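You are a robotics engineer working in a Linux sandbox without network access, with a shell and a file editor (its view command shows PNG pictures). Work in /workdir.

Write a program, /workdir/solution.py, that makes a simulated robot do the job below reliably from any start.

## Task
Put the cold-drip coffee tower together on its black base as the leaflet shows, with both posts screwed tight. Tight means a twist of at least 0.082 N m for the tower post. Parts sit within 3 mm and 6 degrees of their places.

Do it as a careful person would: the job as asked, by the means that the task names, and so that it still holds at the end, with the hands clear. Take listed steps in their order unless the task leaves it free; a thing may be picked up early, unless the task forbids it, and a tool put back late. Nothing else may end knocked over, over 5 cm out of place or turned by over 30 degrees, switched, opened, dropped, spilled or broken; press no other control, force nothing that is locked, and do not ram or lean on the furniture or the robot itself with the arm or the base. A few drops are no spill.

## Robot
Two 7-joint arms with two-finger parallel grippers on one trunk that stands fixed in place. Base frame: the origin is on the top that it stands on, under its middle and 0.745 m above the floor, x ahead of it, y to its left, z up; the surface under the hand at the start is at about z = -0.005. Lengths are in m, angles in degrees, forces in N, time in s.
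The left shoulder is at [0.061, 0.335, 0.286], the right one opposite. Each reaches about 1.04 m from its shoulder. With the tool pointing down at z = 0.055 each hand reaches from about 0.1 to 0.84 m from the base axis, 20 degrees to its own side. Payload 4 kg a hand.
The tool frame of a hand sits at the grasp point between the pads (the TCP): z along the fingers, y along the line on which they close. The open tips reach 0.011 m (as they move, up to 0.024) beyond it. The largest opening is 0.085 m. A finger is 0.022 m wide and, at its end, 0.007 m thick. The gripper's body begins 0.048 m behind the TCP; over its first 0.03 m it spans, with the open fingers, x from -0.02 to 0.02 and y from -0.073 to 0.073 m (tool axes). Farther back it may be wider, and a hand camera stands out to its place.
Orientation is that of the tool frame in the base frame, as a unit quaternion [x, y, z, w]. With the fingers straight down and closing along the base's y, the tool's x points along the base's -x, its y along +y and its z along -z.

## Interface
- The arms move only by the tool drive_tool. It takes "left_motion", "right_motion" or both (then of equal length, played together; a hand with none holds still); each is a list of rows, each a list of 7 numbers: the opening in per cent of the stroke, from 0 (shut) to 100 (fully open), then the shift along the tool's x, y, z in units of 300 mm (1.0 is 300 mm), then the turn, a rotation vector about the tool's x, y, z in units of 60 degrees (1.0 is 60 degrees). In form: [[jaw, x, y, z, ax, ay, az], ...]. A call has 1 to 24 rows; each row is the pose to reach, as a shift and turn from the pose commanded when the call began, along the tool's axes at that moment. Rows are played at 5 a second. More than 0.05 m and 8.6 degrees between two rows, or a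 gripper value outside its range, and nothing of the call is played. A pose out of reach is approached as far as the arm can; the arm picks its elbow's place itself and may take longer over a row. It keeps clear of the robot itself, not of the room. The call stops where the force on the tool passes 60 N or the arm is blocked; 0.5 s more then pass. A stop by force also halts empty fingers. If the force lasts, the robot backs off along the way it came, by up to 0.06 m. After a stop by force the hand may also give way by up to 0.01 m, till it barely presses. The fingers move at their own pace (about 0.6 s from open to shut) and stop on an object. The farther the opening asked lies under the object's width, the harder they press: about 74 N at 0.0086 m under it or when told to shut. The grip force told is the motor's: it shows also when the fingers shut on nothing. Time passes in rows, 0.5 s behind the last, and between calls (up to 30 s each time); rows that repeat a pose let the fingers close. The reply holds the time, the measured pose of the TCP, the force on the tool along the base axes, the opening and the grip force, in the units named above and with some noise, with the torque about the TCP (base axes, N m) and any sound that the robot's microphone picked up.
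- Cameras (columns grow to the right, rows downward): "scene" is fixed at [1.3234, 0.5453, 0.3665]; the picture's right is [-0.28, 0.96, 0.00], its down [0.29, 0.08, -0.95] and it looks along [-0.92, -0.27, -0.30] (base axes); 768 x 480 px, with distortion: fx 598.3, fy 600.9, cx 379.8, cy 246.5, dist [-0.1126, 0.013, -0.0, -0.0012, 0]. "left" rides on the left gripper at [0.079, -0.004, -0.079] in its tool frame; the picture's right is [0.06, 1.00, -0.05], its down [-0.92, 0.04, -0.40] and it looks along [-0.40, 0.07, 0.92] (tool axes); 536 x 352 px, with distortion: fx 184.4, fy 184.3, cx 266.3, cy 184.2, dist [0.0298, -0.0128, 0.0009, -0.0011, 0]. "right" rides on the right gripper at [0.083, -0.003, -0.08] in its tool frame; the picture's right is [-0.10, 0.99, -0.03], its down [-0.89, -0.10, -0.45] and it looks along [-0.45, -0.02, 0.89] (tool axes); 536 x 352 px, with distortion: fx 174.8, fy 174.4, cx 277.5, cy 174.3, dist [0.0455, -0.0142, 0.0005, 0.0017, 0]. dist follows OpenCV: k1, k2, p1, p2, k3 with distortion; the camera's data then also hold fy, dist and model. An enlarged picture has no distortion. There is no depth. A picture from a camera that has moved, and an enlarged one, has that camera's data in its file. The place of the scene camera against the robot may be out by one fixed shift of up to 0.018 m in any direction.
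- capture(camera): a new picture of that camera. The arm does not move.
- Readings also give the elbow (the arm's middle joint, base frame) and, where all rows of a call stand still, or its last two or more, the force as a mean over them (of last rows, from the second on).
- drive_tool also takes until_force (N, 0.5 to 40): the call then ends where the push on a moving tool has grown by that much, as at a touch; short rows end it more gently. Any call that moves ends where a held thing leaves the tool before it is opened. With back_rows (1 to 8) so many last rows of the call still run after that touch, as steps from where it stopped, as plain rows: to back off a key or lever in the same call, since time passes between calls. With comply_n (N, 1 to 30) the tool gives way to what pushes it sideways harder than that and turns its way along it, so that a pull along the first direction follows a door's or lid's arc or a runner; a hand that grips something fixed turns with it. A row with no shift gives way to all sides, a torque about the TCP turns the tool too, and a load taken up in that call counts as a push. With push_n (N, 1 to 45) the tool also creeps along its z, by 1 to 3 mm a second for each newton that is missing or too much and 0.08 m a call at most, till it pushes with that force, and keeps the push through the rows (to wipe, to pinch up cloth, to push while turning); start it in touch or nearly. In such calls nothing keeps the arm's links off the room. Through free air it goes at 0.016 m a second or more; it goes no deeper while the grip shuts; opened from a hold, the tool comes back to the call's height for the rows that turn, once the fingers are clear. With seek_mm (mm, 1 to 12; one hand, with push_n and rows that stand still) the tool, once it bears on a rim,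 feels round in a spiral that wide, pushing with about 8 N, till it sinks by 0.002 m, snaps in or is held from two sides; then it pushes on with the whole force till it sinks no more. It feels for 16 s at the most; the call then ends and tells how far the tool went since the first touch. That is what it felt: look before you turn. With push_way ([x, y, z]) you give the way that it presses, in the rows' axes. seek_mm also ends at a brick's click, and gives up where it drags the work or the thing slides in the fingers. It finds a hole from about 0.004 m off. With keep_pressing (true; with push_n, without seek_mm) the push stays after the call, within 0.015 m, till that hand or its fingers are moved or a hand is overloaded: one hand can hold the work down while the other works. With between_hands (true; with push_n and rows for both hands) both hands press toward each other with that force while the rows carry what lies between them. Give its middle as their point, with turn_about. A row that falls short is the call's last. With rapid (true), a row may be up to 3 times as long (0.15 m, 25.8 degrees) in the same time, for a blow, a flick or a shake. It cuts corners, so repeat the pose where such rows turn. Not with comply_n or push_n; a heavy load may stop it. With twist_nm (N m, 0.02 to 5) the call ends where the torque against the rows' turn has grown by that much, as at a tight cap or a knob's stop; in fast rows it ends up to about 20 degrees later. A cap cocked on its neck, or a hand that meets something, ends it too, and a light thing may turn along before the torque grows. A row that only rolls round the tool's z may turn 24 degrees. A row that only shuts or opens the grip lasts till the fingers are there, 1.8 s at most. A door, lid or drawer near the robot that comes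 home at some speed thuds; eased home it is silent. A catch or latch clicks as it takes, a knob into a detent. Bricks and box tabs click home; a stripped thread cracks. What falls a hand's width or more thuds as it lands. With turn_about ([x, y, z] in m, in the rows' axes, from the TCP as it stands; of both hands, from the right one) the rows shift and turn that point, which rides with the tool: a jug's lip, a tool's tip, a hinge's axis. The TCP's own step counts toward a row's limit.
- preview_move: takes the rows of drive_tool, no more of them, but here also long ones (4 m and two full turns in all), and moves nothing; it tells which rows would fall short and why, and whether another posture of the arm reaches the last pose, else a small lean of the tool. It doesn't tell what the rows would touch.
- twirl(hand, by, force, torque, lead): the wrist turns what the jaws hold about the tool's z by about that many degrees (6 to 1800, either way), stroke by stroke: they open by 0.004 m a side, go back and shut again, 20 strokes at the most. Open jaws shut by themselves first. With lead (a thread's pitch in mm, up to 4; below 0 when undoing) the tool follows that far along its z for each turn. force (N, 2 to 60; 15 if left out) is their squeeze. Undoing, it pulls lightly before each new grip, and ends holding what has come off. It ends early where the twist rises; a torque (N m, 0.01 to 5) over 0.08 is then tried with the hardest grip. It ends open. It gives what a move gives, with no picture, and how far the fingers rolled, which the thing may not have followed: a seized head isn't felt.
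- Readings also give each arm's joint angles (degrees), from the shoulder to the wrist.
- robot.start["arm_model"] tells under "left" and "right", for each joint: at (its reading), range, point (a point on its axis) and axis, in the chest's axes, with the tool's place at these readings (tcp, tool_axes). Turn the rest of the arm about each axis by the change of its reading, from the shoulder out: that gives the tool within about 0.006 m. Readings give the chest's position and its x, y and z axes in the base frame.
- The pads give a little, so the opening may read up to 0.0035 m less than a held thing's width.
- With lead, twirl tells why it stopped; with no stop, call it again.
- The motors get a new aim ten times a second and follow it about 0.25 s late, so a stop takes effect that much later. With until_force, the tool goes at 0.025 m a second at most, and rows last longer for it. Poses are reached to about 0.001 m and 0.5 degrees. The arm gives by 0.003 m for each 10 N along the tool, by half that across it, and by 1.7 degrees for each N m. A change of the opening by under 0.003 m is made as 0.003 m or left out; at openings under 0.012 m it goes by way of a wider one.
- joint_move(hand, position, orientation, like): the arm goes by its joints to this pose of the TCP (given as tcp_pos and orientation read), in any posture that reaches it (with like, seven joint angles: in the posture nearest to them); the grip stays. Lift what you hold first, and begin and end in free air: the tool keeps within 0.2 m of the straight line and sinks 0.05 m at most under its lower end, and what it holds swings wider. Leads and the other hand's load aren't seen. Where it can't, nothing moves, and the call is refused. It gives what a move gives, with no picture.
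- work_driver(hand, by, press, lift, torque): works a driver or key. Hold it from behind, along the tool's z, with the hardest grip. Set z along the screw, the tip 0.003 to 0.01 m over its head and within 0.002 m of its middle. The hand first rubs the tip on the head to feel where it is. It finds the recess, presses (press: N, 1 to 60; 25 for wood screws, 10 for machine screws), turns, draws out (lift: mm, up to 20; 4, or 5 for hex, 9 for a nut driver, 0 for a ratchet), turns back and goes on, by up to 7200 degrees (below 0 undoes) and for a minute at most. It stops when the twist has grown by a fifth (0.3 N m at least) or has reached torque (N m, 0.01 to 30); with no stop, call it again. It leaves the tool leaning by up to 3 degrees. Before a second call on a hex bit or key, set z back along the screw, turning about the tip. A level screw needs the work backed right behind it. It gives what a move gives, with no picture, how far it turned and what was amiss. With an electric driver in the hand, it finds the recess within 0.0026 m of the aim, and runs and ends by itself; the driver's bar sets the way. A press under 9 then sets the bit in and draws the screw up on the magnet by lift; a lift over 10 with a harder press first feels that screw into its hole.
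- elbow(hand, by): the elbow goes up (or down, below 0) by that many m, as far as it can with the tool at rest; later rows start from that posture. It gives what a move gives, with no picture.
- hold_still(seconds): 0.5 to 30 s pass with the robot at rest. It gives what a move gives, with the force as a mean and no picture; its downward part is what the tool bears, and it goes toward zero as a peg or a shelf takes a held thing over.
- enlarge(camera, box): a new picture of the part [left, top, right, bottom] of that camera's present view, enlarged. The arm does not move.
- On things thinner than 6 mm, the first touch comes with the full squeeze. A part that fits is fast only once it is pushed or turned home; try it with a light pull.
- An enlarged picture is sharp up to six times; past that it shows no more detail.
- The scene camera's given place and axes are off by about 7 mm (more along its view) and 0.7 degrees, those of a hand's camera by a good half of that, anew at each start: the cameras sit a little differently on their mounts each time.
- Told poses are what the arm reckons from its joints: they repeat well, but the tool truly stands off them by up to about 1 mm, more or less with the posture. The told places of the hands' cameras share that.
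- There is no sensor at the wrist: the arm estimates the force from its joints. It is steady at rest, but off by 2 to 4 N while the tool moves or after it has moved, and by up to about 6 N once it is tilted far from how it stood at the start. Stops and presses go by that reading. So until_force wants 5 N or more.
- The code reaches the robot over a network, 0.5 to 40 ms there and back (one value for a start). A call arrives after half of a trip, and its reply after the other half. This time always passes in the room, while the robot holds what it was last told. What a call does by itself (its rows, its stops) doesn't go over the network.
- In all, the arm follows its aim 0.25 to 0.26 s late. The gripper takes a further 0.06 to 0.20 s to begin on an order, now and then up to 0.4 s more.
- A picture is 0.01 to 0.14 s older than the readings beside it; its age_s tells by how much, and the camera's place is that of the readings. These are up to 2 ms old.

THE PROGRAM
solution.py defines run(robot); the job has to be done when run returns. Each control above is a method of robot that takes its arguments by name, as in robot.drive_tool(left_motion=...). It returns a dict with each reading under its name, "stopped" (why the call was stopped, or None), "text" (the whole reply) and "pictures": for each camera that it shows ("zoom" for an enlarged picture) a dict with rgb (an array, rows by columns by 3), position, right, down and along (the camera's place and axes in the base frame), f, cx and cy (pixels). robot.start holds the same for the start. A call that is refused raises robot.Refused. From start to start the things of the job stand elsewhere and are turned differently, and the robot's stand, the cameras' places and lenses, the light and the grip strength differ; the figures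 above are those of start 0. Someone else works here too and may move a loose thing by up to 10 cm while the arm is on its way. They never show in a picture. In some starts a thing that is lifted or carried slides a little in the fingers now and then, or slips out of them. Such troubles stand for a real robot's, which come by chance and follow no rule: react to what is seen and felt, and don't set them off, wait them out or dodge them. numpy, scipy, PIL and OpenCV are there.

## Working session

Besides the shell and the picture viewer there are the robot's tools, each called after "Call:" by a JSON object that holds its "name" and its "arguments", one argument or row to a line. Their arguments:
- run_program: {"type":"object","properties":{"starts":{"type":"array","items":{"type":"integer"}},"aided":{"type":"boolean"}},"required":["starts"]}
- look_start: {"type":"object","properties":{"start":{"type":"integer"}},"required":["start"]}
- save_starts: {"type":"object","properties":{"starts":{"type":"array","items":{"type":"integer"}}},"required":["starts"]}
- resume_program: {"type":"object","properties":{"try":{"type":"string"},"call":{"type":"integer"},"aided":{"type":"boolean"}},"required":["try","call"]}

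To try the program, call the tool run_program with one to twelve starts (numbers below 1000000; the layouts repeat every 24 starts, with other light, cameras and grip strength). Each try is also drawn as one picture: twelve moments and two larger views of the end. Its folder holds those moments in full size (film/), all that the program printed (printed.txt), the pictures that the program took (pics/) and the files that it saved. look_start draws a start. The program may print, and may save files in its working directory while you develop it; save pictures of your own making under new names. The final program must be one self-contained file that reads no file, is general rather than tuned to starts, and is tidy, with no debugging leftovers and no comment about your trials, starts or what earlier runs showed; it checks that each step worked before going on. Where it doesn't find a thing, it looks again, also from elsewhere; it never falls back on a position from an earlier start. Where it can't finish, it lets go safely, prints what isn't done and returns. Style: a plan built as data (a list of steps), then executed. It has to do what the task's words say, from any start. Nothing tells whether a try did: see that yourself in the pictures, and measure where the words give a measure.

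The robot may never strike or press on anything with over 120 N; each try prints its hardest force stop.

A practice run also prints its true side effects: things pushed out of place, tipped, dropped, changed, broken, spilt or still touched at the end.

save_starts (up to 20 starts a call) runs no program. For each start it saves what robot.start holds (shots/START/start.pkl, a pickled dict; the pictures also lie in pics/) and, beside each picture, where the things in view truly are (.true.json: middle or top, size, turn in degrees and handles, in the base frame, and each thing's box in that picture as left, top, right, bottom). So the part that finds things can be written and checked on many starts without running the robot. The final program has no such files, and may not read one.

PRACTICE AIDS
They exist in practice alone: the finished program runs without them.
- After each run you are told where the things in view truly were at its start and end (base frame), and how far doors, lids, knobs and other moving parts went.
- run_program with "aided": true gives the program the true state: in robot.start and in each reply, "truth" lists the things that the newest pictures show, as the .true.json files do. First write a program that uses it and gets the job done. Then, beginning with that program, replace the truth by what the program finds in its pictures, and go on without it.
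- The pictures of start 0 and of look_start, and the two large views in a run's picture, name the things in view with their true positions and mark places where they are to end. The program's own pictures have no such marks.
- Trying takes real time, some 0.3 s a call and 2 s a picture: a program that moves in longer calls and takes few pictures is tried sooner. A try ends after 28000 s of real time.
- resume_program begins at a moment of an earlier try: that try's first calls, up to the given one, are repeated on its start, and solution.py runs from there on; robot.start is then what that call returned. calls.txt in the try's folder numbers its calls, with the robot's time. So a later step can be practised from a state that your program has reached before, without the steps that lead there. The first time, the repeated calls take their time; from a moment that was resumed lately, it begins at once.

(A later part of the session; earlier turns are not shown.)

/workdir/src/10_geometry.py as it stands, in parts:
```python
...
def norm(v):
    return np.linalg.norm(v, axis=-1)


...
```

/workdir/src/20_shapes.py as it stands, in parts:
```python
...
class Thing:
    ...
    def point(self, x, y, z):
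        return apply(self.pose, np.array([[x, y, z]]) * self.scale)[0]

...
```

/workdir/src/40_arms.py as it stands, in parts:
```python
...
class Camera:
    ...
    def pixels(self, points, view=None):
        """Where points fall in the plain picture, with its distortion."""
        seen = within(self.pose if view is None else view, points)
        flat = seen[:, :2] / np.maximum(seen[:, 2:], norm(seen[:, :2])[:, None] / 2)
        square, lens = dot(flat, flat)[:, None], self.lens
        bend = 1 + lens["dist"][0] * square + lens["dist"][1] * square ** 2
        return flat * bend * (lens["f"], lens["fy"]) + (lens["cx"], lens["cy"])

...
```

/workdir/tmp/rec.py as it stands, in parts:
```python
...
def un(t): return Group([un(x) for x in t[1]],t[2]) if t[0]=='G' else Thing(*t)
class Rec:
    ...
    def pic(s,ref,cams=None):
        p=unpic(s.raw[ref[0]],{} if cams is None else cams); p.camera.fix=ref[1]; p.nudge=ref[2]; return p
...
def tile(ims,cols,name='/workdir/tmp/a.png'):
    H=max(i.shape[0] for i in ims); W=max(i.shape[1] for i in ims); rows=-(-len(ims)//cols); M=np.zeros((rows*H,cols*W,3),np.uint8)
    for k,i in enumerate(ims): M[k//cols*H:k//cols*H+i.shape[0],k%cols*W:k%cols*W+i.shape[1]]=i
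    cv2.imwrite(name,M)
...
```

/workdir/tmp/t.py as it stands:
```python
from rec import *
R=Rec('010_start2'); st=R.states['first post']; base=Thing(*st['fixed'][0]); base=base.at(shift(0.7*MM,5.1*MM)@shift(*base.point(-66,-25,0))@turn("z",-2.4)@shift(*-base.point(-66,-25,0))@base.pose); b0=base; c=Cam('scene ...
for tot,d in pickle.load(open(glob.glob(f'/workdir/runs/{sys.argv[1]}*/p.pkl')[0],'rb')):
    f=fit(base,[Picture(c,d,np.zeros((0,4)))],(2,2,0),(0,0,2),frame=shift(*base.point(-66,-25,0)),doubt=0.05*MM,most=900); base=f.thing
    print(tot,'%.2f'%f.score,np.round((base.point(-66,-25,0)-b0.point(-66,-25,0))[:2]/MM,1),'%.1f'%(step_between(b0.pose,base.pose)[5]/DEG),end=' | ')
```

```bash
cd /workdir && cat runs/016_start2/log.txt | cut -c1-200; cd tmp; python t.py 016
```

```text
shut 1456 162.2 0.2395 [2.2, 1.1, 2.6] 0.04 
turn 1526 92.1 0.2393 [1.3, 0.0, 2.7] 0.0 
fine 1529 89.4 0.2393 [0.5, 0.1, 2.8] -0.02 
fine 1532 86.1 0.2393 [-0.8, 0.6, 3.5] -0.06 
fine 1535 83.4 0.2393 [-1.4, -1.1, 3.2] 0.05 
fine 1538 80.3 0.2393 [-0.3, -0.4, 3.0] 0.04 
fine 1541 77.5 0.2393 [-2.8, 0.7, 1.9] 0.0 
fine 1544 74.2 0.2393 [-2.9, 1.6, 1.4] 0.07 
fine 1547 71.2 0.2392 [-4.0, 1.5, 2.3] 0.07 
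fine 1550 68.1 0.2392 [-1.9, 1.7, 2.9] 0.08 
fine 1553 65.3 0.2392 [-1.1, 0.2, 1.7] 0.04 
fine 1556 62.4 0.2392 [-2.4, 0.1, 2.0] 0.05 
fine 1559 59.5 0.2393 [-0.4, 0.2, 1.2] 0.06 
fine 1562 56.5 0.2393 [-2.3, 1.3, 0.0] 0.03 
fine 1565 53.4 0.2394 [-2.1, 2.8, 0.2] 0.04 
fine 1568 50.6 0.2393 [-1.2, 1.8, 0.5] 0.05 
fine 1571 47.6 0.239 [2.2, 1.2, 1.0] 0.22 
fine 1574 44.7 0.2389 [1.1, 3.5, 0.7] 0.1 
fine 1577 41.6 0.2389 [0.5, 2.5, 1.6] 0.14 
fine 1580 38.6 0.2392 [0.9, 2.2, 1.6] 0.19 
fine 1583 35.6 0.2392 [2.5, -0.8, 2.2] 0.14 
fine 1586 32.6 0.2393 [0.8, 1.4, 0.5] 0.23 
fine 1589 29.5 0.2393 [1.7, 2.7, 0.6] 0.29 
fine 1592 26.8 0.2391 [1.2, 1.8, 0.4] 0.41 
rest 1592 26.7 0.2391 [1.4, 2.1, -0.1] 0.39 
open 1592 26.2 0.2396 [2.0, 0.1, 2.6] 0.09 
shut 1592 26.2 0.2396 [1.2, 2.4, 3.3] 0.05 
press 1592 26.2 0.2396 [0.2, 0.9, 14.2] 0.07 
hard 1595 24.7 0.2394 [-2.1, -0.6, 12.8] 0.71 
hard 1598 21.2 0.2393 [-0.9, 0.0, 12.7] 0.69 
hard 1601 18.4 0.2395 [-0.4, -0.6, 12.4] 0.56 
hard 1604 15.1 0.2395 [0.4, 1.5, 11.3] 0.58 
hard 1607 12.1 0.2395 [1.7, 0.3, 12.9] 0.43 
hard 1610 9.4 0.2395 [-1.6, 1.0, 11.5] 0.56 
hard 1613 6.7 0.2394 [-1.5, -0.6, 12.9] 0.63 
hard 1616 3.7 0.2392 [-1.3, 0.6, 13.1] 0.73 
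hard 1619 0.7 0.2392 [-0.7, 1.3, 12.1] 0.66 
hard 1622 357.4 0.2391 [-1.4, 1.7, 13.6] 0.58 
hard 1625 354.3 0.2391 [-1.1, 1.0, 15.4] 0.57 
hard 1628 351.2 0.2391 [-0.1, 0.4, 13.5] 0.5 
hard 1631 348.3 0.2391 [-2.0, 1.1, 13.4] 0.56 
hard 1634 345.5 0.2391 [-3.0, 2.6, 12.5] 0.59 
hard 1637 342.8 0.2391 [-2.3, 3.0, 13.0] 0.68 
hard 1640 339.5 0.239 [-2.2, 5.8, 12.4] 0.68 
hard 1643 336.7 0.239 [-1.2, 3.8, 13.4] 0.65 
hard 1646 333.7 0.239 [2.2, 6.4, 11.6] 0.57 
hard 1649 330.6 0.2392 [1.1, 6.4, 11.6] 0.58 
hard 1652 327.5 0.2392 [1.3, 5.8, 11.8] 0.53 
rest 1652 327.2 0.2394 [2.2, 4.5, 3.1] 0.35 
open 1652 327.3 0.239 [0.8, -1.4, 3.3] -0.04 
0 0.62 [-0.4 -0.4] 0.2 | 1526 0.65 [-0.9 -0.7] 0.4 | 1529 0.65 [-1.  -0.8] 0.5 | 1532 0.65 [-0.9 -0.8] 0.4 | 1535 0.65 [-0.9 -0.8] 0.4 | 1538 0.65 [-0.9 -0.8] 0.4 | 1541 0.65 [-0.9 -0.8] 0.4 | 1544 0.65 [-0.8 -0.8] 0.4 | 1547 0.65 [-0.8 -0.8] 0.4 | 1550 0.65 [-0.8 -0.7] 0.3 | 1553 0.65 [-0.7 -0.8] 0.3 | 1556 0.64 [-0.7 -0.8] 0.3 | 1559 0.64 [-0.8 -0.9] 0.4 | 1562 0.63 [-0.7 -0.9] 0.4 | 1565 0.63 [-0.8 -0.9] 0.4 | 1568 0.63 [-0.7 -0.8] 0.3 | 1571 0.64 [ 1.2 -0.1] -0.5 | 1574 0.63 [ 1.3 -0. ] -0.6 | 1577 0.63 [ 1.2 -0.1] -0.5 | 1580 0.63 [ 1.2 -0.2] -0.4 | 1583 0.63 [ 1.3 -0.2] -0.5 | 1586 0.61 [ 1.3 -0.1] -0.5 | 1589 0.62 [2.3 0.2] -1.0 | 1592 0.62 [2.5 0. ] -0.9 | 1595 0.63 [2.6 0. ] -1.0 | 1598 0.63 [2.6 0.1] -1.1 | 1601 0.64 [2.7 0.1] -1.1 | 1604 0.63 [2.6 0.1] -1.1 | 1607 0.62 [ 2.6 -0.1] -1.0 | 1610 0.63 [ 2.6 -0.1] -1.0 | 1613 0.62 [ 2.7 -0. ] -1.1 | 1616 0.62 [ 2.6 -0.1] -1.0 | 1619 0.62 [ 2.7 -0.1] -1.1 | 1622 0.62 [2.8 0.1] -1.2 | 1625 0.63 [2.9 0.1] -1.2 | 1628 0.63 [2.9 0.2] -1.2 | 1631 0.64 [2.9 0. ] -1.1 | 1634 0.64 [3.  0.1] -1.2 | 1637 0.64 [3.  0.1] -1.2 | 1640 0.64 [3.7 0.2] -1.5 | 1643 0.64 [3.7 0.1] -1.5 | 1646 0.64 [3.7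 0.1] -1.5 | 1649 0.64 [3.6 0. ] -1.5 | 1652 0.64 [ 3.6 -0.1] -1.5 | 
```

```bash
cd /workdir/tmp && cat models.py; rm -f a.png; python - <<'E'
from rec import *
ims=[]
for run,call,pts in (('010_start18',91,[(0,0,3),(0,0,115)]),('010_start3',106,[(0,0,0)]),('010_start18',73,[(0,0,240)]),('010_start3',78,[(0,0,240)])):
    R=Rec(run); f=[f for f in R.fits if f['call']==call and f['thing'][0]=='post'][0]; t=un(f['out'])
    k=[k for k,d in R.raw.items() if d['call']==call][0]; ref=[r for g in R.fits for r in g['pics'] if r[0]==k][0]; p=R.pic(ref)
    for q in pts:
        u=p.pixels(t.point(*q)); z=400/(0.06*p.f/norm(p.eye-t.point(*q))); im=(255*(p.rgb[:,:,::-1]/255.)**0.6).astype(np.uint8)
        ims.append(cv2.warpAffine(im,np.array([[z,0,200-u[0]*z],[0,z,200-u[1]*z]]),(400,400),flags=cv2.INTER_CUBIC))
R=Rec('010_start18'); d=[d for d in R.raw.values() if d['call']==211][0]; im=cv2.imdecode(np.frombuffer(d['png'],np.uint8),1)[:,:,::-1]; h,w=im.shape[:2]
ims.append(cv2.resize((255*(im[int(.48*h):int(.48*h)+h*3//10,int(.63*w):int(.63*w)+h*3//10]/255.)**0.6).astype(np.uint8),(400,400),interpolation=cv2.INTER_CUBIC))
tile(ims,3)
E
```

```text
from lib import *
def stud(sr,sh): return Shape([(0,0),(sr,0),(sr,sh-1),(sr-0.9,sh),(0,sh)])
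M={
'base':(lambda a,b,t,c,py,px,r1,r2,h1,tx,ty,r3,r4,h2,sr,sh:Shape([(0,-t),(2,-t),(2,-c),(2-c,0),(0,0)],stretch=(a-2,b-2),extras=[(ring(r1,r2,h1),0,py),(ring(r3,r4,h2),tx,ty),(stud(sr,sh),-px,py),(stud(sr,sh),px,py)]),
  dict(a=94,b=69,t=19,c=0.8,py=-25,px=66,r1=30.3,r2=33,h1=3.5,tx=-60,ty=40,r3=21.2,r4=24,h2=5,sr=2.9,sh=14)),
'post':(lambda r1,z1,r2,z2,r3,c,h:Shape([(0,0),(r1,0),(r1,z1),(r2,z1),(r2,z2),(r3,z2),(r3,h-c),(r3-c,h),(0,h)]),dict(r1=9.7,z1=115,r2=6.7,z2=230,r3=3.85,c=.7,h=256)),
'cork pad':(lambda r,h,c:Shape([(0,0),(r,0),(r,h-c),(r-c,h),(0,h)]),dict(r=29,h=14,c=.6)),
'tamper':(lambda r1,z1,r2,z2,r3,z3,z4,r4,h:Shape([(0,0),(r1,0),(r1,z1),(r2,z1),(r2,z2),(r3,z3),(r3,z4),(r4,h),(0,h)]),dict(r1=20,z1=7,r2=7.9,z2=29,r3=14,z3=35,z4=49,r4=9,h=55.5)),
'carafe':(lambda r,h,ri,b:Shape([(0,0),(r,0),(r,h),(ri,h),(ri,b),(0,b)],clear=True),dict(r=27,h=68,ri=24.4,b=4)),
'funnel':(lambda r0,r1,z1,r2,h,r3,z2:Shape([(r0,0),(r1,0),(r1,z1),(r2,z1),(r2,h),(r3,h),(r0,z2),(r0,0)]),dict(r0=5,r1=23.5,z1=8,r2=28,h=20,r3=24,z2=3.5)),
'dark shelf':(lambda l,w,h,c,x,r1,r2:slab(l,w,h,c,bores=[(-x,r1),(0,r2),(x,r1)]),dict(l=172,w=56,h=8,c=10.5,x=66,r1=7,r2=16.5)),
'pale shelf':(lambda l,w,h,c,x,r1,r2:slab(l,w,h,c,bores=[(-x,r1),(0,r2),(x,r1)]),dict(l=172,w=56,h=8,c=10.5,x=66,r1=4.2,r2=16.5)),
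'cup':(lambda r1,z1,r2,h,ri,b,rb,b1,b2:Shape([(0,0),(r1,0),(r1,z1),(r2,z1),(r2,h),(ri,h),(ri,b),(0,b)],marks=[(rb,b1),(rb,b2)],clear=True),dict(r1=16,z1=15,r2=27,h=66,ri=25,b=18,rb=27.4,b1=19,b2=31)),
'basket':(lambda r1,z1,r2,h,ri,b:Shape([(0,0),(r1,0),(r1,z1),(r2,z1),(r2,h),(ri,h),(ri-1,b),(0,b)]),dict(r1=23.6,z1=40,r2=28,h=52,ri=23,b=2)),
'spreader':(lambda r1,z1,r2,c,h:Shape([(0,0),(r1,0),(r1,z1),(r2,z1),(r2,h-c),(r2-c,h),(0,h)]),dict(r1=22,z1=7,r2=27,c=.6,h=18)),
'valve':(lambda r0,r1,z1,r2,z2,r3,z3,r4,r5,r6,z6,z7,h:Shape([(0,0),(r0,0),(r1,z1),(r2,z1),(r2,z2),(r3,z2),(r3,z3),(r4,z3),(r4,h),(r5,h),(r6,z6),(r6,z7),(0,z7)]),dict(r0=1.8,r1=4.2,z1=11,r2=9,z2=21,r3=16,z3=29,r4=21,r5=12.3,r6=11,z6=48.5,z7=34,h=50)),
'knob':(lambda r,z1,r2,z2,r3,h:Shape([(0,0),(r,0),(r,z1),(r2,z2),(r3,h),(0,h)]),dict(r=11,z1=18.5,r2=9.4,z2=24,r3=5.9,h=27)),
'flask':(lambda r1,z1,r2,ri,b,rb,b1,db,e,h:Shape([(0,0),(r1,0),(r1,z1),(r2,z1),(r2,h),(ri,h),(ri,b),(0,b)],marks=[(rb,b1+db*k+s*e) for k in range(4) for s in(-1,1)],clear=True),dict(r1=10.3,z1=17,r2=28,ri=25.8,b=20,rb=28.2,b1=32,db=14,e=1,h=85)),
'lid':(lambda r1,z1,r2,z2,r3,z3,r4,z4,r5,h:Shape([(0,0),(r1,0),(r1,z1),(r2,z1),(r2,z2),(r3,z3),(r4,z3),(r4,z4),(r5,h),(0,h)]),dict(r1=25,z1=7.7,r2=29,z2=11.8,r3=27,z3=14,r4=9.9,z4=28,r5=7,h=31)),
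}
```

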